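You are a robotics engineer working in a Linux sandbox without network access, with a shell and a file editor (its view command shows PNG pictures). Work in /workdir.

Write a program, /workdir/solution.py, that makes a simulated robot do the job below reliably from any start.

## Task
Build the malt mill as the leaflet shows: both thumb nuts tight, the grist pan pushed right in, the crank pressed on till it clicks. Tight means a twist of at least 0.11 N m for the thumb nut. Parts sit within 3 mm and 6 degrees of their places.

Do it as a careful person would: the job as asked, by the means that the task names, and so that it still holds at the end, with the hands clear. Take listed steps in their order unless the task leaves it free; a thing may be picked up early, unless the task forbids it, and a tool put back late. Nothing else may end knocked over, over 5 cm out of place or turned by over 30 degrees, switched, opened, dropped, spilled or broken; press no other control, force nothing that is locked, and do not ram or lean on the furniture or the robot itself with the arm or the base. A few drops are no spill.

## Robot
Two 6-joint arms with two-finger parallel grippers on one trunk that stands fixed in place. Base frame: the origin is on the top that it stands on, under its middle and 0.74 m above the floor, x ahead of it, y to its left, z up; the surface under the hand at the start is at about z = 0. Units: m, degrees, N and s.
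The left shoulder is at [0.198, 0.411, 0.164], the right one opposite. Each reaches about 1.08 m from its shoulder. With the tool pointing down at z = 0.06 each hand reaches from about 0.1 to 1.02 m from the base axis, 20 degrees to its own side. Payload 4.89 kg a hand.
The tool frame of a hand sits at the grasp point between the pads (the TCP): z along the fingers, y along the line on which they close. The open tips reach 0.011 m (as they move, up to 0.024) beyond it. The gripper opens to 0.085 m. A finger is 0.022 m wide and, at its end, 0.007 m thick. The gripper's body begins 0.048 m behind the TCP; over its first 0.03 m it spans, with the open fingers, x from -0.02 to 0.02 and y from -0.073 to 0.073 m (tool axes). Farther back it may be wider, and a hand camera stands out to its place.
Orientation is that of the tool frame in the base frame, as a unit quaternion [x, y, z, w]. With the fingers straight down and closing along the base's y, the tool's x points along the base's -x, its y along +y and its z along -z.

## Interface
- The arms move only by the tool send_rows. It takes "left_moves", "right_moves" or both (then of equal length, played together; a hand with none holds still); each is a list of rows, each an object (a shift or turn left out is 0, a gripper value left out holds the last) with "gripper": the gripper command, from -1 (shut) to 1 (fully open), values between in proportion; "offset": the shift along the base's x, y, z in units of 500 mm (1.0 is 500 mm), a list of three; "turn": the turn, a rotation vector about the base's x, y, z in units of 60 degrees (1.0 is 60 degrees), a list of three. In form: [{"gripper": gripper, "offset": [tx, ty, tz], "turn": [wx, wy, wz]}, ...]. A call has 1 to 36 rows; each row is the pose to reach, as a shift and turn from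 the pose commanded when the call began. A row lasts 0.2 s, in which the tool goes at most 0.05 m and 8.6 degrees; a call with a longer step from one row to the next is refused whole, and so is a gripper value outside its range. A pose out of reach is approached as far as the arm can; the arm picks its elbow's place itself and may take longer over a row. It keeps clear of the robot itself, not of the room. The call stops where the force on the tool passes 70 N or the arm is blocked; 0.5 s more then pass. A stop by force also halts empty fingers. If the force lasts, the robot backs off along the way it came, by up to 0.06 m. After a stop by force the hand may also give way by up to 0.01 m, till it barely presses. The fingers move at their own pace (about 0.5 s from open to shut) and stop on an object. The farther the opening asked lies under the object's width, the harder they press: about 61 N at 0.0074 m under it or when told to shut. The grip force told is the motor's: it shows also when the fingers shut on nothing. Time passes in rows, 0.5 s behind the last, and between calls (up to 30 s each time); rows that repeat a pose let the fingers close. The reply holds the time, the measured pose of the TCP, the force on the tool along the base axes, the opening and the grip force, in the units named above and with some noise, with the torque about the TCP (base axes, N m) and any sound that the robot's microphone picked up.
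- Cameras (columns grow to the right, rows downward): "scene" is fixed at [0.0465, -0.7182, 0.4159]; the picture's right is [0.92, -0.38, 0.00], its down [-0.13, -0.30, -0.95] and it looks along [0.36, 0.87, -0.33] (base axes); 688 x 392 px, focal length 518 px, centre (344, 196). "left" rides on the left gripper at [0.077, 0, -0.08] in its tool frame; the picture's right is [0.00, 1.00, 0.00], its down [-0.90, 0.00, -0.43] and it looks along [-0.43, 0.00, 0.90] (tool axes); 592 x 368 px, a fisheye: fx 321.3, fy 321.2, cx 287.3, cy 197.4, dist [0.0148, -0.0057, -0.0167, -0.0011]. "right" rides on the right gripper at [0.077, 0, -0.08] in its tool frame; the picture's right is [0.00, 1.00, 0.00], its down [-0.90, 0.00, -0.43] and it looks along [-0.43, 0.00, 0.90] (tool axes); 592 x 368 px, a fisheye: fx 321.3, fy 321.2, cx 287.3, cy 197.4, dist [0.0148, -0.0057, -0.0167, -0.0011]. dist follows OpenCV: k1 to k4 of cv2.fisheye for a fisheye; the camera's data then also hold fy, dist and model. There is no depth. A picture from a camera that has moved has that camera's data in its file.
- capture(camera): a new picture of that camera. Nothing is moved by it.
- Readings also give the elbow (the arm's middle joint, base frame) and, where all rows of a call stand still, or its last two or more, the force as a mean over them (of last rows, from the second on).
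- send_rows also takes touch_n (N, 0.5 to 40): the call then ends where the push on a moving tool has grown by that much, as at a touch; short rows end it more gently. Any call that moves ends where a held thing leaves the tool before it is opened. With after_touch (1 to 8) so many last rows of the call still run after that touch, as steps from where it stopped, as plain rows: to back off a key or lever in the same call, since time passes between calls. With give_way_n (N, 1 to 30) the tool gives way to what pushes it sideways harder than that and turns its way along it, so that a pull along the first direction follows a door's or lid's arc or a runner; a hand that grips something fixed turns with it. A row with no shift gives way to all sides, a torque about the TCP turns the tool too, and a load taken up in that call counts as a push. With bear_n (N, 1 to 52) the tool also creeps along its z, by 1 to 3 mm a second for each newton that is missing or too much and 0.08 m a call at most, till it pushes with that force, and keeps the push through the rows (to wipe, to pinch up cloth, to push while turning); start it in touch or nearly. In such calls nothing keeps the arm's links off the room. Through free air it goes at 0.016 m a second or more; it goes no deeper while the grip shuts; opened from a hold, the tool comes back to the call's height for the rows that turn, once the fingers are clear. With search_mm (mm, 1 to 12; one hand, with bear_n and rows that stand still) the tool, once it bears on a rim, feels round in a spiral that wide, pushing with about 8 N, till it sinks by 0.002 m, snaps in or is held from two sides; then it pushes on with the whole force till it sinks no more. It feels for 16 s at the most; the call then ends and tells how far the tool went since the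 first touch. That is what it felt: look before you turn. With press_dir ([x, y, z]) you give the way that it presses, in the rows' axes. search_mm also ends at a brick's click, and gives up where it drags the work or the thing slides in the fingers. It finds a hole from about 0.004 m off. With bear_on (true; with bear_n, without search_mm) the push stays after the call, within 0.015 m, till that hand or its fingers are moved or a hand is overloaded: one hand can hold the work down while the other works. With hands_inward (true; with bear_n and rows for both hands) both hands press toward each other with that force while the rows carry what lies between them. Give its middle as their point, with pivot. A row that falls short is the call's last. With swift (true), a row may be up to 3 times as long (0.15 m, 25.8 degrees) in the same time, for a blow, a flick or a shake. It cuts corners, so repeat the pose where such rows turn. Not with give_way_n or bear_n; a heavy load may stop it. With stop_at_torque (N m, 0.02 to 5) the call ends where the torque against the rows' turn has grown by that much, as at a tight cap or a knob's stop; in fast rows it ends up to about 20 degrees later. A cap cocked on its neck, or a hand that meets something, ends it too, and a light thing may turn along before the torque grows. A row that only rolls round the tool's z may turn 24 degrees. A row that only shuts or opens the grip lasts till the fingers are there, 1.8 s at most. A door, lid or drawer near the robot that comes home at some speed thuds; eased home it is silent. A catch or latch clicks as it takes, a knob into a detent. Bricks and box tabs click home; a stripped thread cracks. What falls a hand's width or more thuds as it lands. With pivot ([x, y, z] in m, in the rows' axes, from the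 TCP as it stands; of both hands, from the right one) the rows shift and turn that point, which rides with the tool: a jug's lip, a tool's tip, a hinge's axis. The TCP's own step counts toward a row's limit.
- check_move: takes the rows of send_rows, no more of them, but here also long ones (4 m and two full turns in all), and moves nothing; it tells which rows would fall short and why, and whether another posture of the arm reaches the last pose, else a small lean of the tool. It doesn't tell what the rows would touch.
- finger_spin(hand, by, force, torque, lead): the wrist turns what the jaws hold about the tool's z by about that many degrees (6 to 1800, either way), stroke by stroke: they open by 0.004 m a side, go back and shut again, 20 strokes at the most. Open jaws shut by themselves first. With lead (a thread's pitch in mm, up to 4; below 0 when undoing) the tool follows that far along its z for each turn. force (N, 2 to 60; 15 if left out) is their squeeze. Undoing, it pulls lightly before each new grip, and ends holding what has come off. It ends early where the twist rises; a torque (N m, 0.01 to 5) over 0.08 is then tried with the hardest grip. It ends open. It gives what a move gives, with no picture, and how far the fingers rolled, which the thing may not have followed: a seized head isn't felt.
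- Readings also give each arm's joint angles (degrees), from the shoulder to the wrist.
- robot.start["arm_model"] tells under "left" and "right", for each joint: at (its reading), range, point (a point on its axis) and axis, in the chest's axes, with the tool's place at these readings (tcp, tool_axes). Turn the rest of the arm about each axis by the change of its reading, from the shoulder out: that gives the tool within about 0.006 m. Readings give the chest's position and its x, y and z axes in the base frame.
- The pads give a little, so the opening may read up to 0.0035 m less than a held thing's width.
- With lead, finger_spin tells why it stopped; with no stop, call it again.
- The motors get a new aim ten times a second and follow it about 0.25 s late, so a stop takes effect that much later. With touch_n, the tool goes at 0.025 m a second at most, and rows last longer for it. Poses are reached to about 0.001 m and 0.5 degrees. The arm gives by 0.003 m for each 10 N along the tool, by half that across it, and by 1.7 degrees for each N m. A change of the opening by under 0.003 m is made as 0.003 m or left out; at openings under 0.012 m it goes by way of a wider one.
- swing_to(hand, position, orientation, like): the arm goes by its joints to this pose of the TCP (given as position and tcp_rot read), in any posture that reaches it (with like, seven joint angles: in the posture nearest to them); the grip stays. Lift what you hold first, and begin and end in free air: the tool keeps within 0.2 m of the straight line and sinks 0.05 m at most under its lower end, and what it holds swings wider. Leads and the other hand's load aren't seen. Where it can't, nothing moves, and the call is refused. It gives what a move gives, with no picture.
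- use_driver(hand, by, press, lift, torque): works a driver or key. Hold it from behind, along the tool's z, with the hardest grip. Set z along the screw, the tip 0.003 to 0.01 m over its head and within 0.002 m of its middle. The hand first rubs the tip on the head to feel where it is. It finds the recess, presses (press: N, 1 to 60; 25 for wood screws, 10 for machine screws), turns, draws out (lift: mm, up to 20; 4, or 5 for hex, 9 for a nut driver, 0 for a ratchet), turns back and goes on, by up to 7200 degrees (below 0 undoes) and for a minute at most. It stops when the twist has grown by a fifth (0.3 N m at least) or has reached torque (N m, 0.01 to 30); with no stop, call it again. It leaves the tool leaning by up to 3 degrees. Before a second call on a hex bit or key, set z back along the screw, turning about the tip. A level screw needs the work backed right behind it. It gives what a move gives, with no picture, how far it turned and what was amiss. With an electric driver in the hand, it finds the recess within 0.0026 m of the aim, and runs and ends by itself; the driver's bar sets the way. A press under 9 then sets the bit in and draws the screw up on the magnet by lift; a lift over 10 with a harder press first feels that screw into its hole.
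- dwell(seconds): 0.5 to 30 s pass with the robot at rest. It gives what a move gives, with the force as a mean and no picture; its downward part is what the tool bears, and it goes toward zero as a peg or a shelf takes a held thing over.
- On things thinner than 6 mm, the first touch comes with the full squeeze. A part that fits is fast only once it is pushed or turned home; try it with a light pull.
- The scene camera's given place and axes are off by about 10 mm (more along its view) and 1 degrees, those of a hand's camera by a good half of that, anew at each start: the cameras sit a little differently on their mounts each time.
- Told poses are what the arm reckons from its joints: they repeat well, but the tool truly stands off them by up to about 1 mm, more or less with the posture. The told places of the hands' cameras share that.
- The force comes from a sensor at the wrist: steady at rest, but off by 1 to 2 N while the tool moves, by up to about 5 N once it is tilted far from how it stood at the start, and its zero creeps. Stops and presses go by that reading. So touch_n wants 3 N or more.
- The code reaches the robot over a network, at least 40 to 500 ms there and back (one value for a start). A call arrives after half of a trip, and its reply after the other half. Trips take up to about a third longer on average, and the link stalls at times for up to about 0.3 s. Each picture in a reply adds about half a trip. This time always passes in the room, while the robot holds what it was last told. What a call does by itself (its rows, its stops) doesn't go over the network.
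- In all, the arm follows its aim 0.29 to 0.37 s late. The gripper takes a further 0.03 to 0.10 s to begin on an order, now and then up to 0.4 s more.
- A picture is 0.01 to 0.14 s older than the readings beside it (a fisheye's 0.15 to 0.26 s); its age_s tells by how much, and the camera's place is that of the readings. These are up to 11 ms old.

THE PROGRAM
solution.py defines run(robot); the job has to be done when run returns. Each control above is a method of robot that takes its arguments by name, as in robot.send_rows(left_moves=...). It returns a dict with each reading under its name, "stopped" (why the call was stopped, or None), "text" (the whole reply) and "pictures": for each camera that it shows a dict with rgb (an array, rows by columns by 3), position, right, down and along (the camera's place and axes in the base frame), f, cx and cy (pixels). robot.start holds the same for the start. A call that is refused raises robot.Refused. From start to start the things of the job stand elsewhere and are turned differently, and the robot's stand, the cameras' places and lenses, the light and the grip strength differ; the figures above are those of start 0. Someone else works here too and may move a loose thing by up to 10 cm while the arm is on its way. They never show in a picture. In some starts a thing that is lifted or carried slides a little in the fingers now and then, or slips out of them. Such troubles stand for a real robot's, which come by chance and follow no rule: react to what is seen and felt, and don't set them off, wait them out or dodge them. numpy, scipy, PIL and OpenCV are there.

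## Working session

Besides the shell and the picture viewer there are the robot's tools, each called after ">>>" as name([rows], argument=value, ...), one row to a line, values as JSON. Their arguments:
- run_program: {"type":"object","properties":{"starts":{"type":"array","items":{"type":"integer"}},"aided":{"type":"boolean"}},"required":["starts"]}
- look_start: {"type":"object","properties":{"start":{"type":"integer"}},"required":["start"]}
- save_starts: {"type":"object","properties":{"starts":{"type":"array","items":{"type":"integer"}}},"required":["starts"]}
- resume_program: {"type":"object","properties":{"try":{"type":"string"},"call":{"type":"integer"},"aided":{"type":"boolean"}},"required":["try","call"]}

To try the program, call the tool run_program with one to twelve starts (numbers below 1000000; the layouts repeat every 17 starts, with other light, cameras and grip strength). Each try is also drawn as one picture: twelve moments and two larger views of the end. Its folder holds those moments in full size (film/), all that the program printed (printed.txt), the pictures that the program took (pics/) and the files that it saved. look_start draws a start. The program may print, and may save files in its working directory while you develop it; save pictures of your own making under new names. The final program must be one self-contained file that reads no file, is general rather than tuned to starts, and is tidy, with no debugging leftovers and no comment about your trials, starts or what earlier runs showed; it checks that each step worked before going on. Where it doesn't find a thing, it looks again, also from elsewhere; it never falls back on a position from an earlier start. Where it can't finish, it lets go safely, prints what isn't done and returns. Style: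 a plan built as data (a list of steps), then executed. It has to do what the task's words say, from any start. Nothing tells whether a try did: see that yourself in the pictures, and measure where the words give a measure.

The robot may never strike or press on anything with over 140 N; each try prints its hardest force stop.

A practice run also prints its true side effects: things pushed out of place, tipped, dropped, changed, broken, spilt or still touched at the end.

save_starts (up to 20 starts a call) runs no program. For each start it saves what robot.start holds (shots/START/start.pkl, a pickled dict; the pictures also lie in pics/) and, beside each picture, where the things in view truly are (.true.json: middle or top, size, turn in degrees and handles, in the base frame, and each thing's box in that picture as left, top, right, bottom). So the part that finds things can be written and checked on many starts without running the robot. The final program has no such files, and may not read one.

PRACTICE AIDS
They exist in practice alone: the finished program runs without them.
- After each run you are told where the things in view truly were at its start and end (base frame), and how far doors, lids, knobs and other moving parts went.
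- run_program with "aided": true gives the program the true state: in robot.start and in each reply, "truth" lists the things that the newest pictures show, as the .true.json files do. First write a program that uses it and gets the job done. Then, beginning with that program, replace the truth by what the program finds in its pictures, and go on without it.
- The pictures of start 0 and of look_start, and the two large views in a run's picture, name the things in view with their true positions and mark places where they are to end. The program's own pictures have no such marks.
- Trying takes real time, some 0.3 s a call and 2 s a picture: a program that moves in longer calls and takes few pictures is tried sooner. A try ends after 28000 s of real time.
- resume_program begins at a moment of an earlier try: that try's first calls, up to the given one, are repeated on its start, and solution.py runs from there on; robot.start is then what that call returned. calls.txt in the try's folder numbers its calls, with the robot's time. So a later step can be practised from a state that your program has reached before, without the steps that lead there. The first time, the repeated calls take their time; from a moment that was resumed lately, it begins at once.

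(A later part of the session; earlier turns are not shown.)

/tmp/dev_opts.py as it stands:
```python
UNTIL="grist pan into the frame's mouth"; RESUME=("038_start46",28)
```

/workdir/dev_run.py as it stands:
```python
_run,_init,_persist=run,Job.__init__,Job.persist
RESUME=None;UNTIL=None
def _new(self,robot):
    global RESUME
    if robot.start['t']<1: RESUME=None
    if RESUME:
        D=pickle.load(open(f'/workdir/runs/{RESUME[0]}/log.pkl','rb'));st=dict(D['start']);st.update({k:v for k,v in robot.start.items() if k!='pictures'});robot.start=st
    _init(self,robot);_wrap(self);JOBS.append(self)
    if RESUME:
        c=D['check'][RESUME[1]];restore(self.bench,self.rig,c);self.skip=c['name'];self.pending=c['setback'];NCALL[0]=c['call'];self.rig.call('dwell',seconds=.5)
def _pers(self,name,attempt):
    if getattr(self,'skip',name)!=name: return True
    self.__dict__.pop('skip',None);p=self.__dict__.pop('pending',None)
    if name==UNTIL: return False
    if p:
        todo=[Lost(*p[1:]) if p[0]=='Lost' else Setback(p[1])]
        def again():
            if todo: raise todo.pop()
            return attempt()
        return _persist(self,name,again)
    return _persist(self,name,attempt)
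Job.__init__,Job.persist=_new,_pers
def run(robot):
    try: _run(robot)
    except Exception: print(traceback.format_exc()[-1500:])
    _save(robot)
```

```bash
cd /workdir && cat plan_study.py | head -50
```

```text
exec(open('/workdir/off.py').read())
def bench_of(i,S):
    B=truth_bodies(json.load(open(f'/workdir/layouts/{i}.json')));bench=Bench(unseen=0.)
    bench.frame=[b for b in B if b.kind=='frame'][0];bench.table=bench.frame.pose[2,3];L=[b for b in B if b.kind=='leaflet'];bench.fixtures=L+[MAST]
    bench.wall=(X,L[0].pose[0,3]+.24);bench.loose=[b for b in B if b.kind not in('leaflet','frame')]
    R=[b for b in bench.loose if 'roller' in b.kind];bench.fixtures.append(Body(CRADLE,shift((R[1].pose[:3,3]-R[0].pose[:3,3])/2)@R[0].pose,bench.frame.scale,'cradle'))
    g=GRID;bench.area=(g[...,0]<bench.wall[1])&(g[...,0]>-.1)&(abs(g[...,1])<.75)
    return bench
if __name__=='__main__':
  for i in map(int,sys.argv[1:]):
    S=pickle.load(open(f'/workdir/shots/{i}/start.pkl','rb'))
    class R: start=S
    bench=bench_of(i,S);rig=Rig(R,bench);P=Planner(rig,bench);t=time.time()
    s0=P.strain(bench.frame);mv=P.frame_move();out=[f'{i}: strain {s0:.1f}']
    while mv and mv.part.kind!='frame': out.append(f'({mv.part.kind} aside)');mv.part.pose=mv.target;mv=P.frame_move()
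    if mv:
        new=mv.target@inv(mv.source)@bench.frame.pose;d=between(bench.frame.pose,new);bench.frame.pose=new;out.append(f'MOVE {(d[:2]*1e3).round()} {np.degrees(d[5]):.0f} c{mv.cost:.1f} -> {P.strain(bench.frame):.1f}')
    out.append(f'[{time.time()-t:.0f}s]')
    for step in PLAN:
        for n in range(5):
            parts=[b for b in bench.loose if b.kind==step.kind]
            if not parts: out.append('none');break
            opts=[P.direct(step,p) for p in parts] if len(parts)>1 else [None]
            part=parts[int(np.argmin([o.cost if o else 99 for o in opts]))]
            try: tr=P.choose(step,part)
            except Setback as e: out.append('FAIL '+step.kind);bench.mounted[step.name]=at_seat(step,bench.frame.scale);break
            if tr.step:
                out.append(f'{tr.hand[0]}{tr.cost:.1f}')
                if step.final: bench.loose.remove(part);bench.mounted[step.name]=at_seat(step,bench.frame.scale)
                else: part.pose=tr.target
                break
            out.append(f'({tr.part.kind} aside {tr.hand[0]}{tr.cost:.1f})');tr.part.pose=tr.target
    print(' '.join(out),f'[{time.time()-t:.0f}s]',flush=True)
```

```bash
cd /workdir && ls && wc -l src/* && cat build.sh dev.sh
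```

```text
__pycache__
build.sh
cal1.py
cal2.py
dev.sh
dev_drop.py
dev_log.py
dev_run.py
dev_stress.py
e_.py
ends.py
ex1.py
ex10.py
ex2.py
ex3.py
ex4.py
ex5.py
ex6.py
ex7.py
ex8.py
ex9.py
exlib.py
f1.pkl
f1.py
f2.pkl
f2.py
f3.pkl
f3.py
f4.py
final_v10.py
final_v9.py
fitshape.py
hunt.py
insp.pkl
insp.py
layouts
layouts.py
lib0.py
light.npy
light.py
lost.py
mock.py
mounts006.pkl
moved.py
ng.py
nt.sh
nuts.py
off.py
old
p1.py
p2.py
p2_0.pkl
p2_1.pkl
p3.py
pics
plan_study.py
restock.py
rests.py
review.py
runs
selfmodel.py
shapes_par.py
shots
slides.py
slides2.py
slips.py
sm2.py
sm3.py
sm4.py
sm5.py
sm6.py
sm7.py
sm8.py
solution.py
src
src_v10
src_v5
src_v6
src_v7
src_v8
src_v9
start0
stock.py
sub.py
t1.py
t2.py
t3.py
t4.py
tools.py
tr.sh
tru.py
v
verdict.py
   138 src/a1_head.py
    43 src/a2_plan.py
   176 src/b_shape.py
   103 src/c_parts.py
   338 src/d_vision.py
   119 src/e_arm.py
    85 src/f_grasps.py
   385 src/g_rig.py
   192 src/h_finding.py
   120 src/h_strays.py
   285 src/i_looking.py
   368 src/j_planning.py
   447 src/k_job.py
  2799 total
#!/bin/bash
# usage: build.sh [extra dev files...]   |   build.sh --final
cd /workdir
if [ "$1" = "--final" ]; then cat src/*.py | grep -v '^\s*note(' > solution.py; else cat src/*.py "$@" > solution.py; fi
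python3 -m py_compile solution.py
#!/bin/bash
# dev.sh ['python lines, e.g. RESUME=("012_start4",5);UNTIL="crank"']
cd /workdir; echo "$1" > /tmp/dev_opts.py; ./build.sh dev_log.py dev_run.py /tmp/dev_opts.py
```

```bash
cd /workdir && cat src/f_grasps.py
```

```text
# ---------------------------------------------------------------- ways to hold the parts

APPROACH = 0.05


def opening(width):
    return min(OPEN, width + 0.016)


def letting_go(width):
    return max(0.013, width + 0.0045)


@dataclass(frozen=True, eq=False)
class Grasp:
    """The tool's pose in a part's frame, the width held there, how second-rate the hold is, and whether the
    part can be mounted with it or only carried."""
    tool: np.ndarray
    width: float
    cost: float
    mounts: bool


@dataclass(frozen=True)
class Handle:
    """Two opposite faces of a part, in millimetres. The fingers may come at them from any of the angles,
    counted about the closing axis from the usual approach, and go past the centre by any of the depths."""
    centre: tuple
    closing: np.ndarray
    width: float
    depths: tuple
    angles: tuple = tuple(range(-180, 180, 15))
    approach: np.ndarray = field(default_factory=lambda: -Z)
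    cost: float = 0.0
    mounts: bool = True

    def grasps(self, scale):
        width = self.width * scale * MM
        for angle, (rank, depth), side in itertools.product(self.angles, enumerate(self.depths), (1, -1)):
            z = apply(turn(self.closing, angle), self.approach)
            tool = shift(np.array(self.centre) * scale * MM + z * (depth * MM - tip_reach(width)))
            tool[:3, :3] = np.c_[np.cross(side * self.closing, z), side * self.closing, z]
            yield Grasp(tool, width, self.cost + 0.5 * rank, self.mounts)


LEANS = (0, -20, 20, -40, 40)
HANDLES = {
    "frame": [Handle((0, 36.4, 80), Y, 12.5, (8,), (0,))],
    "bearing": [Handle((0, 0, 21), X, 15.4, (7, 2, -2)), Handle((0, 0, 16), Y, 19.4, (6, 1, -2), cost=1)],
    "idle roller": [Handle((0, 0, 0), Y, 29.2, (4.5,), LEANS)],
    "drive roller": [Handle((1.5, 0, 0), Y, 29.2, (3.5,), LEANS)],
    "keeper bar": [Handle((0, 0, 15), X, 15.6, (1.5, -2, -5)), Handle((0, 0, 15), Y, 54, (3, -2), cost=1)],
    "thumb nut": [Handle((0, 0, 10.4), Y, 20.8, (5, 1), (0,)),
                  Handle((0, 0, 10.4), Y, 20.8, (5, 1, -2), tuple(range(15, 360, 15)), mounts=False),
                  Handle((0, 0, 10.4), Y, 20.8, (-2,), (0,), cost=1, mounts=False)],
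    "crank": [Handle((17.2, 0, -26), X, 5.1, (7, 4), (-70, -90, -110, 70, 90, 110)),
              *(Handle(centre, Z, 21, (6, 2), LEANS, side * Y, 1, False)
                for centre in ((7, 0, 0), (38, 0, -66.1), (60, 0, -66.1)) for side in (1, -1)),
              Handle((43.9, 0, -66.1), X, 58.4, (5, 1), cost=1, mounts=False),
              Handle((10.2, 0, 0), X, 20.4, (5, 1), cost=1, mounts=False)],
    "hopper": [Handle((43.4, 0, 90), X, 2.8, (10,), LEANS),
               Handle((0, 55.4, 92.5), unit([0, 69.9, -52.5]), 2.9, (10,), LEANS, -unit([0, 52.5, 69.9]), 3)],
    "pan": [Handle((0, -66, 24), X, 15, (3, 0), (*range(-60, 181, 15), 7.5, 22.5, 37.5)),
            *(Handle((side * 23, -52, 32), Y, 2.4, (9,), LEANS, cost=1) for side in (1, -1)),
            *(Handle((side * 42.2, 0, 32), X, 2.2, (9,), LEANS, cost=1) for side in (1, -1))]}

HALF_TURN = [np.eye(4), turn(Z, 180)]
ROLLS = [turn(X, angle) for angle in (0, -14, 14, -28, 28)]
SYMMETRIES = {"frame": HALF_TURN, "bearing": HALF_TURN, "keeper bar": HALF_TURN, "hopper": HALF_TURN,
              "drive roller": ROLLS, "idle roller": [a @ b for a in HALF_TURN for b in ROLLS],
              "crank": [np.eye(4)], "pan": [np.eye(4)], "thumb nut": [turn(Z, angle) for angle in range(0, 360, 30)]}


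@cache
def grasps_of(kind, scale):
    """All grasps of a part in which the open hand stays clear of the part itself."""
    part = Body(SHAPES[kind], np.eye(4), scale)

    def fits(grasp):
        spheres = hand_spheres(opening(grasp.width))
        return part.clearance(apply(grasp.tool, spheres[:, :3]), spheres[:, 3]).min() > MM

    return [grasp for handle in HANDLES[kind] for grasp in handle.grasps(scale) if fits(grasp)]
```

```bash
cd /workdir && cat src/a1_head.py src/a2_plan.py src/c_parts.py
```

```text
"""Builds the malt mill as its leaflet shows.

The parts are found by fitting edge models to the pictures of the hand cameras, which calibrate
themselves on the mill frame. Every part is looked at before it is taken, measured in the fingers,
put in by feel and looked at again in its place. Lengths are in metres, those of the part models
in millimetres, angles in degrees; a pose is a 4 x 4 matrix in the base frame.
"""
import itertools
from contextlib import suppress
from dataclasses import dataclass, field, replace
from functools import cache, cached_property, partial

import cv2
import numpy as np
from scipy.sparse.csgraph import dijkstra
from scipy.spatial import ConvexHull
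from scipy.spatial.distance import cdist
from scipy.spatial.transform import Rotation

MM = 1e-3
HANDS = ("left", "right")
X, Y, Z = np.eye(3)


class Setback(Exception):
    """Something didn't go as planned; the step looks again and tries anew. A grave one uses up more tries."""
    gravity = 0


class NoWay(Setback):
    """No free way was found for an arm; it hasn't moved."""


class Stuck(Setback):
    """An arm didn't get through and has gone a few steps back."""


class Slip(Setback):
    """A part has left the fingers."""


class Doubt(Setback):
    """A part doesn't seem to lie as it did."""

    def __init__(self, part):
        super().__init__(f"the {part.kind} seems to have been moved")
        self.part = part


class Lost(Setback):
    """A thing of some kind isn't at the place where it should be."""

    def __init__(self, message, kind, place):
        super().__init__(message)
        self.kind, self.place = kind, place


class Missing(Lost):
    """A search all over the table hasn't brought a thing to light."""
    gravity = 7


# ---------------------------------------------------------------- poses

def unit(v):
    v = np.asarray(v, float)
    return v / (np.linalg.norm(v, axis=-1, keepdims=True) + 1e-12)


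def shift(*xyz):
    pose = np.eye(4)
    pose[:3, 3] = xyz[0] if len(xyz) == 1 else xyz
    return pose


def turn(axis, degrees):
    pose = np.eye(4)
    pose[:3, :3] = Rotation.from_rotvec(np.radians(degrees) * np.asarray(axis, float)).as_matrix()
    return pose


def inv(pose):
    back = np.eye(4)
    back[:3, :3] = pose[:3, :3].T
    back[:3, 3] = -pose[:3, 3] @ pose[:3, :3]
    return back


def apply(pose, points):
    return np.asarray(points, float) @ pose[:3, :3].T + pose[:3, 3]


def nudge(pose, twist):
    """The pose shifted by twist[:3] and turned about its own origin by twist[3:6] (radians)."""
    moved = pose.copy()
    moved[:3, :3] = Rotation.from_rotvec(twist[3:6]).as_matrix() @ pose[:3, :3]
    moved[:3, 3] += twist[:3]
    return moved


def between(a, b):
    """The twist that nudges pose a into pose b."""
    return np.r_[b[:3, 3] - a[:3, 3], Rotation.from_matrix(b[:3, :3] @ a[:3, :3].T).as_rotvec()]


def apart(a, b):
    twist = between(a, b)
    return np.linalg.norm(twist[:3]), np.degrees(np.linalg.norm(twist[3:]))


def straight(a, b, step=0.008, degrees=4.0):
    """Poses on the straight way from a to b, without a."""
    distance, angle = apart(a, b)
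    count = int(max(distance / step, angle / degrees)) + 1
    twist = between(a, b)
    return np.array([nudge(a, twist * (k + 1) / count) for k in range(count)])


def by_way_of(stops, step=0.008, degrees=4.0):
    """Poses on the straight ways from stop to stop, without the first stop."""
    return np.vstack([straight(a, b, step, degrees) for a, b in zip(stops, stops[1:])])


def tilt(poses):
    """How far tool poses lean from pointing straight down."""
    return np.degrees(np.arccos(np.clip(-poses[..., 2, 2], -1, 1)))


def heading(v):
    return np.degrees(np.arctan2(v[1], v[0]))


def wrap(degrees):
    return (degrees + 180) % 360 - 180


DOWN = turn(Y, 180)
COMPASS = np.array([turn(Z, angle)[:3, 0] for angle in range(0, 360, 30)])


# ---------------------------------------------------------------- the plan

@dataclass(frozen=True, eq=False)
class Step:
    """One step of the leaflet, in the mill frame's axes (x to the crank's side, y to the back) and in millimetres.

    The part comes down by the lift to its entry, which is counted from its seat, and the action, a method of
    the job, puts it home. It may go in with any of the turns; a part with a drop is let go that much too high.
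    A step that isn't final leaves the part loose for the next one."""
    name: str
    kind: str
    seat: tuple
    entry: tuple
    action: str
    turns: tuple = ()
    lift: float = 30
    drop: float = 0
    final: bool = True

    @property
    def fast(self):
        return self.action in ("screw", "press")


PLAN = [
    Step("rear left bearing", "bearing", (-57.4, 15.1, 79), (0, 0, 14), "insert", lift=55),
    Step("rear right bearing", "bearing", (57.4, 15.1, 79), (0, 0, 14), "insert", lift=55),
    Step("front left bearing", "bearing", (-57.4, -15.1, 79), (0, 0, 14), "insert", lift=55),
    Step("front right bearing", "bearing", (57.4, -15.1, 79), (0, 0, 14), "insert", lift=55),
    Step("idle roller", "idle roller", (0, 15.1, 94.5), (0, 0, 28), "insert", lift=40),
    Step("drive roller", "drive roller", (0, -15.1, 94.5), (0, 0, 30), "insert", (turn(X, 31),), drop=8),
    Step("left keeper bar", "keeper bar", (-57.4, 0, 101.2), (0, 0, 21), "insert"),
    Step("right keeper bar", "keeper bar", (57.4, 0, 101.2), (0, 0, 21), "insert"),
    Step("left thumb nut", "thumb nut", (-57.4, 0, 121.4), (0, 0, 11), "screw"),
    Step("right thumb nut", "thumb nut", (57.4, 0, 121.4), (0, 0, 11), "screw"),
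    Step("crank", "crank", (78.5, -15.1, 94.5), (19, 0, 0), "press",
         tuple(turn(X, angle) for angle in (70, 90, 110, -70, -90, -110))),
    Step("hopper", "hopper", (0, 0, 82.3), (0, 0, 30), "insert", lift=45),
    Step("grist pan into the frame's mouth", "pan", (0, -57, 17.5), (0, -53, 3), "slide", final=False),
    Step("grist pan right in", "pan", (0, 0, 17.5), (0, -56, 3), "slide", lift=0),
]


# ---------------------------------------------------------------- the mill's parts

def frame_shape():
    cheek = [box((46.8, 68), (-48.4, 48.4), (17.5, 79)), box((46.8, 49.4), (-48.4, 48.4), (79, 86.1)),
             box((65.5, 68), (-48.4, 48.4), (79, 86.1)), box((49.4, 65.5), (-5.1, 5.1), (79, 89.2)),
             *mirrored([box((49.4, 65.5), (25.1, 48.4), (79, 89.2))], 1),
             lathe(2, [(89.2, 2.8), (126.7, 2.8), (128.4, 2)], (57.4, 0), 16)]
    rail = [box((-46.8, 46.8), (30.2, 42.7), (71.1, 82.3)), box((-46.8, 46.8), (37.1, 42.7), (82.3, 88.8))]
    base = [box((-77.5, 77.5), (-72.6, 72.6), (2.4, 17.5)), box((-46.4, 46.4), (54.8, 64), (17.5, 36.4))]
    return Shape(base + mirrored(cheek, 0) + mirrored(rail, 1), step=3.5)


def bearing_shape():
    prong = prism(0, [(5.35, 11.5), (9.7, 11.5), (9.7, 33), (7.6, 33), (5.35, 28.4)], (-7.7, 7.7))
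    return Shape([box((-7.7, 7.7), (-9.7, 9.7), (0, 11.5))] + mirrored([prong], 1), step=1.5)


def roller_shape(*more):
    return Shape([lathe(0, [(-43.7, 14.6), (43.7, 14.6)]), lathe(0, [(-48.2, 6.8), (48.2, 6.8)], sides=16),
                  lathe(0, [(-66.8, 4), (66.8, 4)], sides=16), *more], step=2.5)


def bar_shape():
    return Shape([box((-7.8, 7.8), (-27, 27), (10.8, 20.1))] + mirrored([box((-7.8, 7.8), (10.5, 19.7), (0, 10.8))], 1),
                 [(circle(2, 20.1, 3.65, sides=12), Z), (circle(2, 10.8, 3.65, sides=12), -Z)], step=2.0)


def nut_shape():
    return Shape([lathe(2, [(4.4, 10.4), (16.4, 10.4)]), lathe(2, [(0, 6.6), (4.4, 6.6)], sides=16)],
                 [(circle(2, 16.4, 3, sides=12), Z), (circle(2, 0, 3, sides=12), -Z)], step=1.5)


def crank_shape():
    return Shape([lathe(0, [(0, 10.7), (20.2, 10.7)]), box((14.6, 19.7), (-6.3, 6.3), (-73.6, 0)),
                  lathe(0, [(19.7, 7.2), (23.8, 10.3), (68.1, 10.3), (72.6, 7.6)], (0, -66.1))], step=2.5)


def hopper_shape():
    side = prism(0, [(-35.3, 29.4), (35.3, 29.4), (64.1, 101.8), (-64.1, 101.8)], (42, 44.8))
    slope = prism(0, [(8, 31.9), (11.6, 31.9), (64.1, 101.8), (60.5, 101.8)], (-42, 42))
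    return Shape(mirrored([side], 0) + mirrored([slope, box((-42, 42), (32.6, 35.3), (0, 32.8))], 1), step=4.0)


def pan_shape():
    wall = (0, 40.9)
    corner = prism(2, [(43.5, 48), (41.1, 48), (38, 50.8), (38, 53.2), (42, 51.8)], wall)
    return Shape([box((-41.1, 41.1), (-50.8, 50.8), (0, 2)), box((-7.5, 7.5), (-75.6, -53.2), (15.8, 31.8))]
                 + mirrored([box((41.1, 43.5), (-48, 48), wall)], 0)
                 + mirrored([box((-38, 38), (50.8, 53.2), wall)], 1) + mirrored([corner], 0, 1), step=4.0)


def leaflet_shape():
    return Shape([prism(0, [(0, 0), (157, 273), (159, 272), (2, 0)], (-215, 215))], step=6.0)


def mast_shape():
    return Shape([lathe(2, [(-15, 54), (85, 54)], sides=12), box((-105, 74), (-31, 31), (85, 108)),
                  np.vstack([circle(2, 100, 28, (-5, 0), 8), circle(2, 1200, 34, (-215, 0), 8)])], step=50)


SHAFT_END = lathe(0, [(66.8, 4), (93, 4)], sides=16)
SHAPES = {"frame": frame_shape(), "bearing": bearing_shape(), "idle roller": roller_shape(),
          "drive roller": roller_shape(SHAFT_END), "keeper bar": bar_shape(), "thumb nut": nut_shape(),
          "crank": crank_shape(), "hopper": hopper_shape(), "pan": pan_shape(), "leaflet": leaflet_shape()}

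COUNTS = {"hopper": 1, "pan": 1, "crank": 1, "drive roller": 1, "idle roller": 1, "keeper bar": 2, "bearing": 4, "thumb nut": 2}
CRADLE = Shape([box((-39, 39), (-54, 54), (-20.5, -9.5))], step=20)


@dataclass(frozen=True)
class Rest:
    """A way for a part to lie: turned about its x and y, on a support of that height (mm). It looks the same
    again after a turn by the period, and takes so many flips to stand as it is mounted. It is rare if the part
    has a support of its own elsewhere."""
    kind: str
    about_x: float = 0
    about_y: float = 0
    period: float = 360
    flips: int = 0
    support: float = 0
    rare: bool = False

    def body(self, place, yaw, scale):
        shape, lying = SHAPES[self.kind], turn(X, self.about_x) @ turn(Y, self.about_y)
        height = (self.support * MM - apply(lying, shape.corners)[:, 2].min()) * scale
        middle = apply(lying, shape.middle) * scale
        return Body(shape, shift(place) @ turn(Z, yaw) @ shift(-middle[0], -middle[1], height) @ lying, scale, self.kind)


RESTS = [Rest("frame"), Rest("leaflet"),
         Rest("bearing", period=180), Rest("bearing", 90, flips=1), Rest("bearing", 0, 90, flips=1),
         Rest("bearing", 180, period=180, flips=2),
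         Rest("idle roller", period=180, rare=True), Rest("idle roller", period=180, support=6),
         Rest("drive roller", rare=True), Rest("drive roller", support=6),
         Rest("keeper bar", period=180), Rest("keeper bar", 0, 90, flips=1), Rest("keeper bar", 180, period=180, flips=2),
         Rest("thumb nut", period=1), Rest("thumb nut", 90, flips=1), Rest("thumb nut", 180, period=1, flips=2),
         Rest("crank", 90), Rest("crank", -90), Rest("crank", 0, -77, flips=1), Rest("crank", 0, 127, flips=1),
         Rest("hopper", period=180), Rest("hopper", 0, 90, flips=1), Rest("hopper", 74.2, flips=1),
         Rest("hopper", 180, period=180, flips=2),
         Rest("pan"), Rest("pan", 0, 90, flips=1), Rest("pan", 0, -90, flips=1), Rest("pan", -90, flips=1),
         Rest("pan", 180, flips=2)]
```

```bash
cd /workdir && cat src/j_planning.py
```

```text
# ---------------------------------------------------------------- choosing what to do

MOST_TILT = 62
EASY_STEP, EASY_TRANSFER = 4.5, 9.0
LIFT, SKIM = 0.03, 0.003
ELBOW_ROOM = 0.018  # any nearer to itself, the robot may decline to go
SWING = np.array([(bearing, *PARKINGS[0, 1:]) for bearing in range(-150, 21, 5)])
STILL, BACK_OFF, RETREAT = np.eye(4), shift(0, 0, -APPROACH), shift(0, 0, -0.035)
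PINCHES = [turn(Z, yaw) @ DOWN @ turn(Y, lean) for yaw in range(0, 360, 15) for lean in range(-60, 61, 15)]
FINGERTIP = DOWN @ shift(0, 0, -tip_reach(0))
BACKSTOPS = [np.array([shift(0, y, 0) @ turn(Y, -lean) @ turn(X, side) @ spin @ FINGERTIP
                       for y, lean, side, spin in itertools.product(*choices, HALF_TURN)])
             for choices in [((0,), (20, 32, 45), (0, -25, 25)), ((0, -0.018), (6, 14), (0, -25, 25, -45, 45))]]
POKES = np.array([turn(X, lean) @ turn(Y, side) @ turn(Z, spin) @ FINGERTIP
                  for lean in (15, 30, 45) for side in LEANS for spin in range(0, 360, 45)])


def at_seat(step, scale):
    return Body(SHAPES[step.kind], shift(np.array(step.seat) * MM * scale), scale, step.kind)


def alike(part):
    """The poses in which a part stands just as it does."""
    return [part.pose @ symmetry for symmetry in SYMMETRIES[part.kind]]


def grips(part, poses):
    """Tool poses (grasps x poses) for a part at each of the poses."""
    return np.array(poses)[None] @ np.array([grasp.tool for grasp in grasps_of(part.kind, part.scale)])[:, None]


def fewest(bodies, suffice):
    """Those of the bodies, the first ones preferred, that are needed to suffice; none if all of them don't."""
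    if not suffice(bodies):
        return []
    for body in reversed(bodies):
        rest = [kept for kept in bodies if kept is not body]
        bodies = rest if rest and suffice(rest) else bodies
    return bodies


@dataclass
class Transfer:
    """A way to take a part and put it down: the hand, the grasp, and the part's pose before and after.
    With no step, the part is put down on the table. A dragged one isn't lifted at all."""
    hand: str
    grasp: Grasp
    part: Body
    source: np.ndarray
    target: np.ndarray
    cost: float
    step: Step = None
    dragged: bool = False


class Planner:
    """Rates grasps and places. Its tables of costs run over hands, a part's grasps and the part's poses."""

    def __init__(self, rig, bench, backstops=tuple(BACKSTOPS)):
        self.rig, self.bench, self.backstops = rig, bench, backstops
        self.failed = []

    def room(self, hand, tools, gap, things, beside=None):
        """What it costs to stand at each of the tool poses: more where the hand has failed, infinite where it can't."""
        beside = self.rig.parkings[other(hand)] if beside is None else beside
        joints = self.rig.arms[hand].solve(tools)
        joints[tilt(tools) > MOST_TILT] = np.nan
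        free = self.rig.clearance(hand, joints, gap, things=things, beside=beside, fine=4, least=0.002)
        costs = (tilt(tools) / 30) ** 2 + 0.01 / (abs(free) + 0.004) + (joints[:, 5] / 170) ** 8
        tight = (free > 0) & (free < ELBOW_ROOM)
        if tight.any():
            costs[tight] += 200 * np.maximum(0, ELBOW_ROOM - self.rig.off_itself(hand, joints[tight], beside=beside))
        for failed_hand, pose in self.failed:
            off = (tools - pose) ** 2
            near = np.exp(-off[:, :3, 3].sum(1) / 0.08 ** 2) * (failed_hand == hand)
            turned = off[:, :3, :3].sum((1, 2))
            costs += near * (0.4 + np.exp(-turned / 0.6) + np.exp(-turned / 0.03))
        return np.where(free > 0, costs, np.inf)

    def rate(self, part, poses, ways, gap_for, things, allowed=True):
        """The costs of holding a part at the poses. The tool should also get through each of the ways: a move in
        the base's axes, a move in its own, and what it costs if it can't."""
        tools = grips(part, poses)
        widths = np.array([grasp.width for grasp in grasps_of(part.kind, part.scale)])[:, None]
        costs = np.where(allowed, np.zeros((len(HANDS), *tools.shape[:2])), np.inf)
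        for (hand, cost), width in itertools.product(zip(HANDS, costs), np.unique(widths)):
            for k, (outer, inner, most) in enumerate([(STILL, STILL, np.inf), *ways]):
                live = np.isfinite(cost) & (widths == width)
                if live.any():
                    there = self.room(hand, outer @ tools[live] @ inner, gap_for(width), things)
                    cost[live] += np.minimum(most, there * (0.4 / len(ways) if k else 1))
        return costs

    def taking(self, part, poses, lift=LIFT, without=()):
        ways = [(STILL, BACK_OFF, np.inf), (shift(0, 0, lift), STILL, 3)]
        margin = 0.0 if self.bench.on_frame(part.at(poses[0])) else 0.0025
        things = [body if body.kind == "cradle" else replace(body, margin=margin) for body in self.bench.things(part, *without)]
        eyes = (grips(part, poses) @ CAMERA)[..., :3, 3]
        blind = np.any([body.hides(eyes.reshape(-1, 3), part.at(poses[0]).middle, 0.002) for body in things], 0)
        return self.rate(part, poses, ways, opening, things) + 1.5 * blind.reshape(eyes.shape[:2])

    def way_up(self, hand, lift):
        """The poses by which a hand lifts its load; close to the robot's body it first skims away from that."""
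        rig, here, load = self.rig, self.rig.tool(hand), self.rig.held[hand]

        def room(way):
            joints = rig.arms[hand].solve(way)
            if rig.clearance(hand, joints).min() < -0.002:
                return -1.0
            return np.minimum(ELBOW_ROOM, rig.off_itself(hand, joints, load)).mean()

        ways = [straight(here, shift(0, 0, lift) @ here)]
        if room(ways[0]) < 0.99 * ELBOW_ROOM:
            skims = [by_way_of([here, shift(aside + 0.006 * Z) @ here, shift(aside + lift * Z) @ here])
                     for aside in np.r_[0.05 * COMPASS, 0.025 * COMPASS]]
            ways += [way for way in skims if not load.grazes(way @ load.pose, self.bench.things(), 0.002)]
        return max(ways, key=room)

    def entry(self, step):
        return self.bench.frame.pose[:3, :3] @ step.entry * MM * self.bench.frame.scale

    def targets(self, step):
        seat = shift(0, 0, step.drop * MM) @ self.bench.placed(at_seat(step, self.bench.frame.scale)).pose
        return [seat @ way for way in step.turns or SYMMETRIES[step.kind]]

    def has_way(self, step, target, without):
        """Whether the part itself gets to a target past all that stands round the mill, and can swing there."""
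        seated, entry = self.bench.placed(at_seat(step, self.bench.frame.scale)), shift(self.entry(step)) @ target
        swing = [seated.pose, seated.pose @ inv(target) @ seated.pose] if step.turns else []
        around = [body for body in self.bench.loose + self.bench.fixtures + self.rig.feet if body not in without]
        return not seated.grazes(by_way_of([shift(0, 0, step.lift * MM) @ entry, entry, target, *swing], 0.02, 12), around, 0.004)

    def seating(self, step, part, without=()):
        entry, grasps = shift(self.entry(step)), grasps_of(part.kind, part.scale)
        ways = [(STILL, RETREAT, np.inf), (entry, STILL, np.inf),
                (shift(0, 0, step.lift * MM) @ entry, STILL if step.lift else BACK_OFF, np.inf)]
        if step.action == "screw":
            ways += [(STILL, turn(Z, angle), np.inf) for angle in (-60, 60, 110)]
        allowed = np.outer([grasp.mounts for grasp in grasps],
                           [self.has_way(step, target, [part, *without]) for target in self.targets(step)])
        costs = self.rate(part, self.targets(step), ways, letting_go, self.bench.things(part, *without), allowed)
        if step.action == "press":
            for h, g, t in np.argwhere(np.isfinite(costs)):
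                tool = self.targets(step)[t] @ grasps[g].tool
                costs[h, g, t] += 0.3 * self.backstop(HANDS[h], tool, [part, *without])[0]
        return costs

    def backstop(self, hand, tool, without=()):
        """The cost for the other hand to back the frame opposite the crank, and the pose from which it feels for it."""
        frame = self.bench.frame
        for backstops in self.backstops:
            poses = frame.pose @ shift(np.array([-0.068, -0.0151, 0.078]) * frame.scale - 0.016 * X) @ backstops
            ready = shift(-0.01 * frame.pose[:3, 0]) @ poses
            costs = np.maximum(*(self.room(other(hand), way, 0.0, self.bench.things(*without), self.rig.arms[hand].solve(tool))
                                 for way in (poses, ready)))
            if np.isfinite(costs).any():
                break
        return costs.min(), ready[costs.argmin()]

    def cheapest(self, part, sources, take, targets, put, step=None):
        """The cheapest transfer by two tables of costs, or None."""
        grasps = grasps_of(part.kind, part.scale)
        total = take.min(2) + put.min(2) + [grasp.cost for grasp in grasps]
        h, g = np.unravel_index(total.argmin(), total.shape)
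        if np.isfinite(total[h, g]):
            return Transfer(HANDS[h], grasps[g], part, sources[take[h, g].argmin()], targets[put[h, g].argmin()], total[h, g], step)
        return None

    def direct(self, step, part, without=()):
        sources = alike(part)
        return self.cheapest(part, sources, self.taking(part, sources, min(LIFT, step.lift * MM), without),
                             self.targets(step), self.seating(step, part, without), step)

    def free_spots(self, part, away_from):
        """A few roomy spots of the table near a part, well away from the given places."""
        bench = self.bench
        margin = cv2.distanceTransform(np.pad(bench.area, 1).astype(np.uint8), cv2.DIST_L2, 3)[1:-1, 1:-1] * CELL
        spots = np.insert(GRID[::8, ::8][margin[::8, ::8] > part.radius + 0.08], 2, bench.table, 1)
        room = np.min([body.clearance(spots + 0.01 * Z, np.full(len(spots), part.radius + 0.03))
                       for body in bench.things(part) + self.rig.plates], 0)
        feet = cdist(spots[:, :2], [arm.base[:2] for arm in self.rig.arms.values()] + [(0, 0)]).min(1)
        cost = np.linalg.norm(spots - part.middle, axis=1) - 5 * room - 2 * np.minimum(feet, 0.3)
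        cost[(room < -0.015) | (cdist(spots, np.reshape(away_from, (-1, 3))).min(1, initial=1) < 0.2 + part.radius)] = np.inf
        for _ in range(5):
            if np.isfinite(cost.min()):
                spot = spots[cost.argmin()]
                cost[np.linalg.norm(spots - spot, axis=1) < 0.1] = np.inf
                yield spot

    def set_aside(self, part, onward=None, away_from=()):
        """The transfer of a part to a free spot, in the pose from which it is best taken on to a place with the
        onward costs; where none serves for that yet, in one that is fewer flips from it."""
        sources = alike(part)
        take, best = self.taking(part, sources), None
        extra = np.array([grasp.cost for grasp in grasps_of(part.kind, part.scale)])
        rests = [rest for rest in RESTS if rest.kind == part.kind and not rest.support]
        for spot in self.free_spots(part, away_from) if np.isfinite(take).any() else ():
            for rest in rests:
                if best and rest.flips and best.cost < 30 + 20 * rest.flips:
                    continue
                better = [pose for other_rest in rests if other_rest.flips < rest.flips for pose in alike(other_rest.body(spot, 0, part.scale))]
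                righting = np.where(tilt(grips(part, better)).min(1) < 50, 0, np.inf) if better else np.inf
                for yaw in np.arange(0, rest.period, 30 + 15 * rest.flips):
                    targets = alike(rest.body(spot, yaw, part.scale))
                    there = self.taking(part, targets)
                    transfer = self.cheapest(part, sources, take, targets, there)
                    if transfer:
                        retaken = there.min(2) + extra
                        further = np.inf if onward is None else (retaken + onward.min(2)).min()
                        if onward is not None or rest.flips:
                            transfer.cost += min(further, 30 + 20 * rest.flips + min(10, (retaken + righting).min()))
                        best = transfer if best is None or transfer.cost < best.cost else best
            if best and best.cost < 2 * EASY_TRANSFER:
                break
        return best

    def pinches(self, part, points):
        """Grasps that take some points of a part across any direction in which the pads cover the two outermost."""
        for pinch, share in itertools.product(PINCHES, (0.05, 0.2, 0.35, 0.5, 0.65, 0.8, 0.95)):
            axes = np.array([np.cross(pinch[:3, 1], Z), pinch[:3, 1], Z])
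            along, across, up = axes @ points.T
            width, lowest = round(np.ptp(across), 3), max(self.bench.table + 0.002, up.max() - 0.018)
            tip = [along.min() + share * np.ptp(along), across.min() + width / 2, lowest + 0.011 * abs(pinch[2, 0])] @ axes
            x, y, z = ((points - tip) @ pinch[:3, :3]).T
            covered = y[(abs(x) < 0.010) & (z < -0.001)]
            if width < 0.07 and len(covered) and np.ptp(covered) > width - 0.002:
                tool = shift(tip) @ pinch @ shift(0, 0, -tip_reach(0.012))
                cost = 3 * abs(share - 0.5) + 50 * width + 40 * np.linalg.norm((tip - part.middle)[:2])
                yield Grasp(inv(part.pose) @ tool, max(0.013, width + 0.006), cost, False)

    def drag(self, part):
        """A transfer that draws a part out of a tight spot, to where it has more room; or None.
        A large part may be pinched by any of its pieces."""
        things, shape, best = self.bench.things(part), part.shape, None
        pieces = [shape.points, *(shape.outlines if part.radius > 0.05 else ())]
        grasps = [grasp for points in pieces for grasp in self.pinches(part, part.world(points))]

        def space(pose):
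            points = part.at(pose).feelers
            gaps = [body.clearance(points, np.zeros(len(points))).min() for body in things + self.rig.feet]
            return np.log(0.01 + np.clip([*gaps, self.bench.off_wall(points).min() / 2], -0.009, 0.06)).sum()

        target = max((shift(0.06 * aside + MM * Z) @ part.pose for aside in COMPASS),
                     key=lambda pose: sum(map(space, straight(part.pose, pose, 0.01))))
        for hand, width in itertools.product(HANDS, {grasp.width for grasp in grasps}):
            some = [grasp for grasp in grasps if grasp.width == width]
            tools = np.array([grasp.tool for grasp in some])
            costs = self.room(hand, part.pose @ tools, width, [*things, part]) + [grasp.cost for grasp in some]
            for way in (part.pose @ tools @ BACK_OFF, target @ tools) if np.isfinite(costs).any() else ():
                costs += 0.2 * self.room(hand, way, width, things)
            if costs.min() < (best.cost if best else np.inf):
                best = Transfer(hand, some[costs.argmin()], part, part.pose, target, costs.min(), dragged=True)
        return best if space(target) > space(part.pose) + 0.2 else None

    def poke(self, step, part):
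        """A transfer in which the shut fingers push the pan home by its knob."""
        tools, target = shift(np.array([0, -0.075, 0.019]) * part.scale - 0.018 * Y) @ POKES, self.targets(step)[0]
        ways = (part.pose @ tools @ RETREAT, part.pose @ tools, target @ shift(0.012 * Y) @ tools)
        costs = np.array([sum(self.room(hand, way, 0.0, self.bench.things(part)) for way in ways) for hand in HANDS])
        h, k = np.unravel_index(costs.argmin(), costs.shape)
        if np.isinf(costs[h, k]):
            raise Setback(f"no hand gets at the {part.kind}")
        return Transfer(HANDS[h], Grasp(tools[k], 0.0, 0.0, True), part, part.pose, target, costs[h, k], step, dragged=True)

    def resting_place(self, hand, held):
        """A pose on a free spot of the table in which a hand can put down what it holds."""
        part = held.at(self.rig.tool(hand) @ held.pose)
        poses = np.array([pose for spot in self.free_spots(part, ()) for rest in RESTS if rest.kind == part.kind and not rest.support
                          for yaw in range(0, 360, 45) for pose in alike(rest.body(spot, yaw, part.scale))]).reshape(-1, 4, 4)
        tools = poses @ inv(held.pose)
        costs = sum(self.room(hand, way, opening(self.rig.gap(hand)), self.bench.things())
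                    for way in (tools, tools @ RETREAT, shift(0, 0, LIFT) @ tools)) + 9 * (1 - poses[:, 2, 2])
        if not np.isfinite(costs).any():
            raise Setback(f"there is no place to put the {part.kind} down")
        return poses[costs.argmin()]

    def choose(self, step, part):
        """The next transfer for a step: of the part to its seat, of a thing out of the way, or of the part to a
        spot where it can be taken better."""
        direct = self.direct(step, part)
        if not step.lift:
            return direct or self.poke(step, part)
        if direct and direct.cost < EASY_TRANSFER:
            return direct
        there = part.at(self.targets(step)[0]).middle
        places = [there, there + self.entry(step), part.middle]
        neighbours = sorted((cdist([body.middle], places).min() - body.radius, k) for k, body in enumerate(self.bench.loose))
        neighbours = [self.bench.loose[k] for gap, k in neighbours if gap < 0.14 and self.bench.loose[k] is not part][:6]
        onward, blockers = self.seating(step, part), []
        if np.isinf(onward).all():
            loose = [body for body in self.bench.loose if body is not part]
            blockers = fewest(loose, lambda without: np.isfinite(self.seating(step, part, without)).any())
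        elif direct is None:
            blockers = fewest(neighbours, partial(self.direct, step, part))
        for aside in filter(None, (self.set_aside(body, away_from=places) for body in blockers)):
            return aside
        relay = self.set_aside(part, onward) if np.isfinite(onward).any() else None
        if relay and (direct is None or relay.cost < direct.cost):
            return relay
        transfer = direct or (None if self.bench.on_frame(part) else self.drag(part))
        transfer = transfer or next(filter(None, (self.set_aside(body, away_from=places) for body in neighbours)), None)
        if transfer is None:
            raise Setback(f"no grasp fits the {part.kind}")
        return transfer

    # -------- where the frame should stand

    def strain(self, frame, most=np.inf):
        """The cost of the most awkward step with the frame standing there; it stops counting at the most.
        It is high where the mill would keep a shoulder from swinging round."""
        worst, fixtures = 0.0, [replace(body, margin=0.012) for body in self.bench.fixtures]
        built = replace(self.bench, frame=frame, mounted={step.name: at_seat(step, frame.scale) for step in PLAN})
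        swept = np.vstack([self.rig.robot_spheres(hand, joints)[FOOT:UPPER] for hand in HANDS for joints in SWING])
        if min(body.clearance(swept[:, :3], swept[:, 3]).min() for body in built.assembly()) < 0.018:
            worst = 3 * EASY_STEP
        for k, step in reversed(list(enumerate(PLAN))):
            if worst >= most:
                break
            mounted = {before.name: at_seat(before, frame.scale) for before in PLAN[:k] if before.final}
            planner = Planner(self.rig, replace(self.bench, frame=frame, mounted=mounted, loose=[], fixtures=fixtures), BACKSTOPS[:1])
            costs = planner.seating(step, at_seat(step, frame.scale))
            tools = np.array([grasp.tool for grasp in grasps_of(step.kind, frame.scale)])
            for rest in RESTS:
                if rest.kind == step.kind and not rest.flips and not rest.rare:
                    worst = max(worst, costs[:, tilt(rest.body((0, 0, 0), 0, 1.0).pose @ tools) < MOST_TILT].min())
        return worst

    def slides(self):
        """Poses that the frame could slide to, the handiest first, each with the loose parts in its way."""
        bench, frame = self.bench, self.bench.frame
        feet = [cv2.convexHull((circle(2, 0, 80)[:, :2] + arm.base[:2] / MM).astype(np.float32)) for arm in self.rig.arms.values()]
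        outlines = [footprint(body) for body in bench.loose + bench.fixtures] + feet

        def crowding(pose):
            outline = footprint(replace(frame, pose=pose, scale=1.15 * frame.scale))
            return np.array([cv2.intersectConvexConvex(outline, neighbour)[0] for neighbour in outlines])

        crowded, found = crowding(frame.pose), []
        for x, y, yaw in itertools.product(np.arange(-6, 7) * 0.025, np.arange(-6, 7) * 0.025, range(-90, 91, 15)):
            pose = nudge(frame.pose, np.array([x, y, 0, 0, 0, np.radians(yaw)]))
            hit = crowding(pose) > 0
            if not hit[len(bench.loose):].any() and pose[0, 3] > 0.1 and bench.off_wall(pose[:3, 3]) > 0.14:
                hit |= (np.array([crowding(way) for way in straight(frame.pose, pose, 0.02, 10)]) > crowded + 1).any(0)
                if not hit[len(bench.loose):].any():
                    found.append((np.hypot(x, y) + 0.0012 * abs(yaw) + 0.06 * hit.sum(), pose, list(itertools.compress(bench.loose, hit))))
        return [option[1:] for option in sorted(found, key=lambda option: option[0])]

    def frame_move(self):
        """The next transfer that brings the frame to where every step has room; None if it stands well."""
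        frame, best = self.bench.frame, None
        least = self.strain(frame)
        sources = alike(frame)
        for count, (pose, blockers) in enumerate(self.slides() if least > EASY_STEP else ()):
            strain = self.strain(frame.at(pose), least - 0.5)
            if strain < least - 0.5:
                targets = alike(frame.at(pose))
                take, put = (self.taking(frame, poses, SKIM, blockers) for poses in (sources, targets))
                transfers = [self.cheapest(frame, [sources[k]], take[..., [k]], [targets[k]], put[..., [k]]) for k in (0, 1)]
                transfer = min(filter(None, transfers), key=lambda option: option.cost, default=None)
                if transfer and blockers:
                    transfer = self.set_aside(blockers[0], away_from=[frame.middle, pose[:3, 3]])
                if transfer:
                    best, least = transfer, strain
            if least <= EASY_STEP or count > (40 if least < 2 * EASY_STEP else 500):
                break
        return best
```

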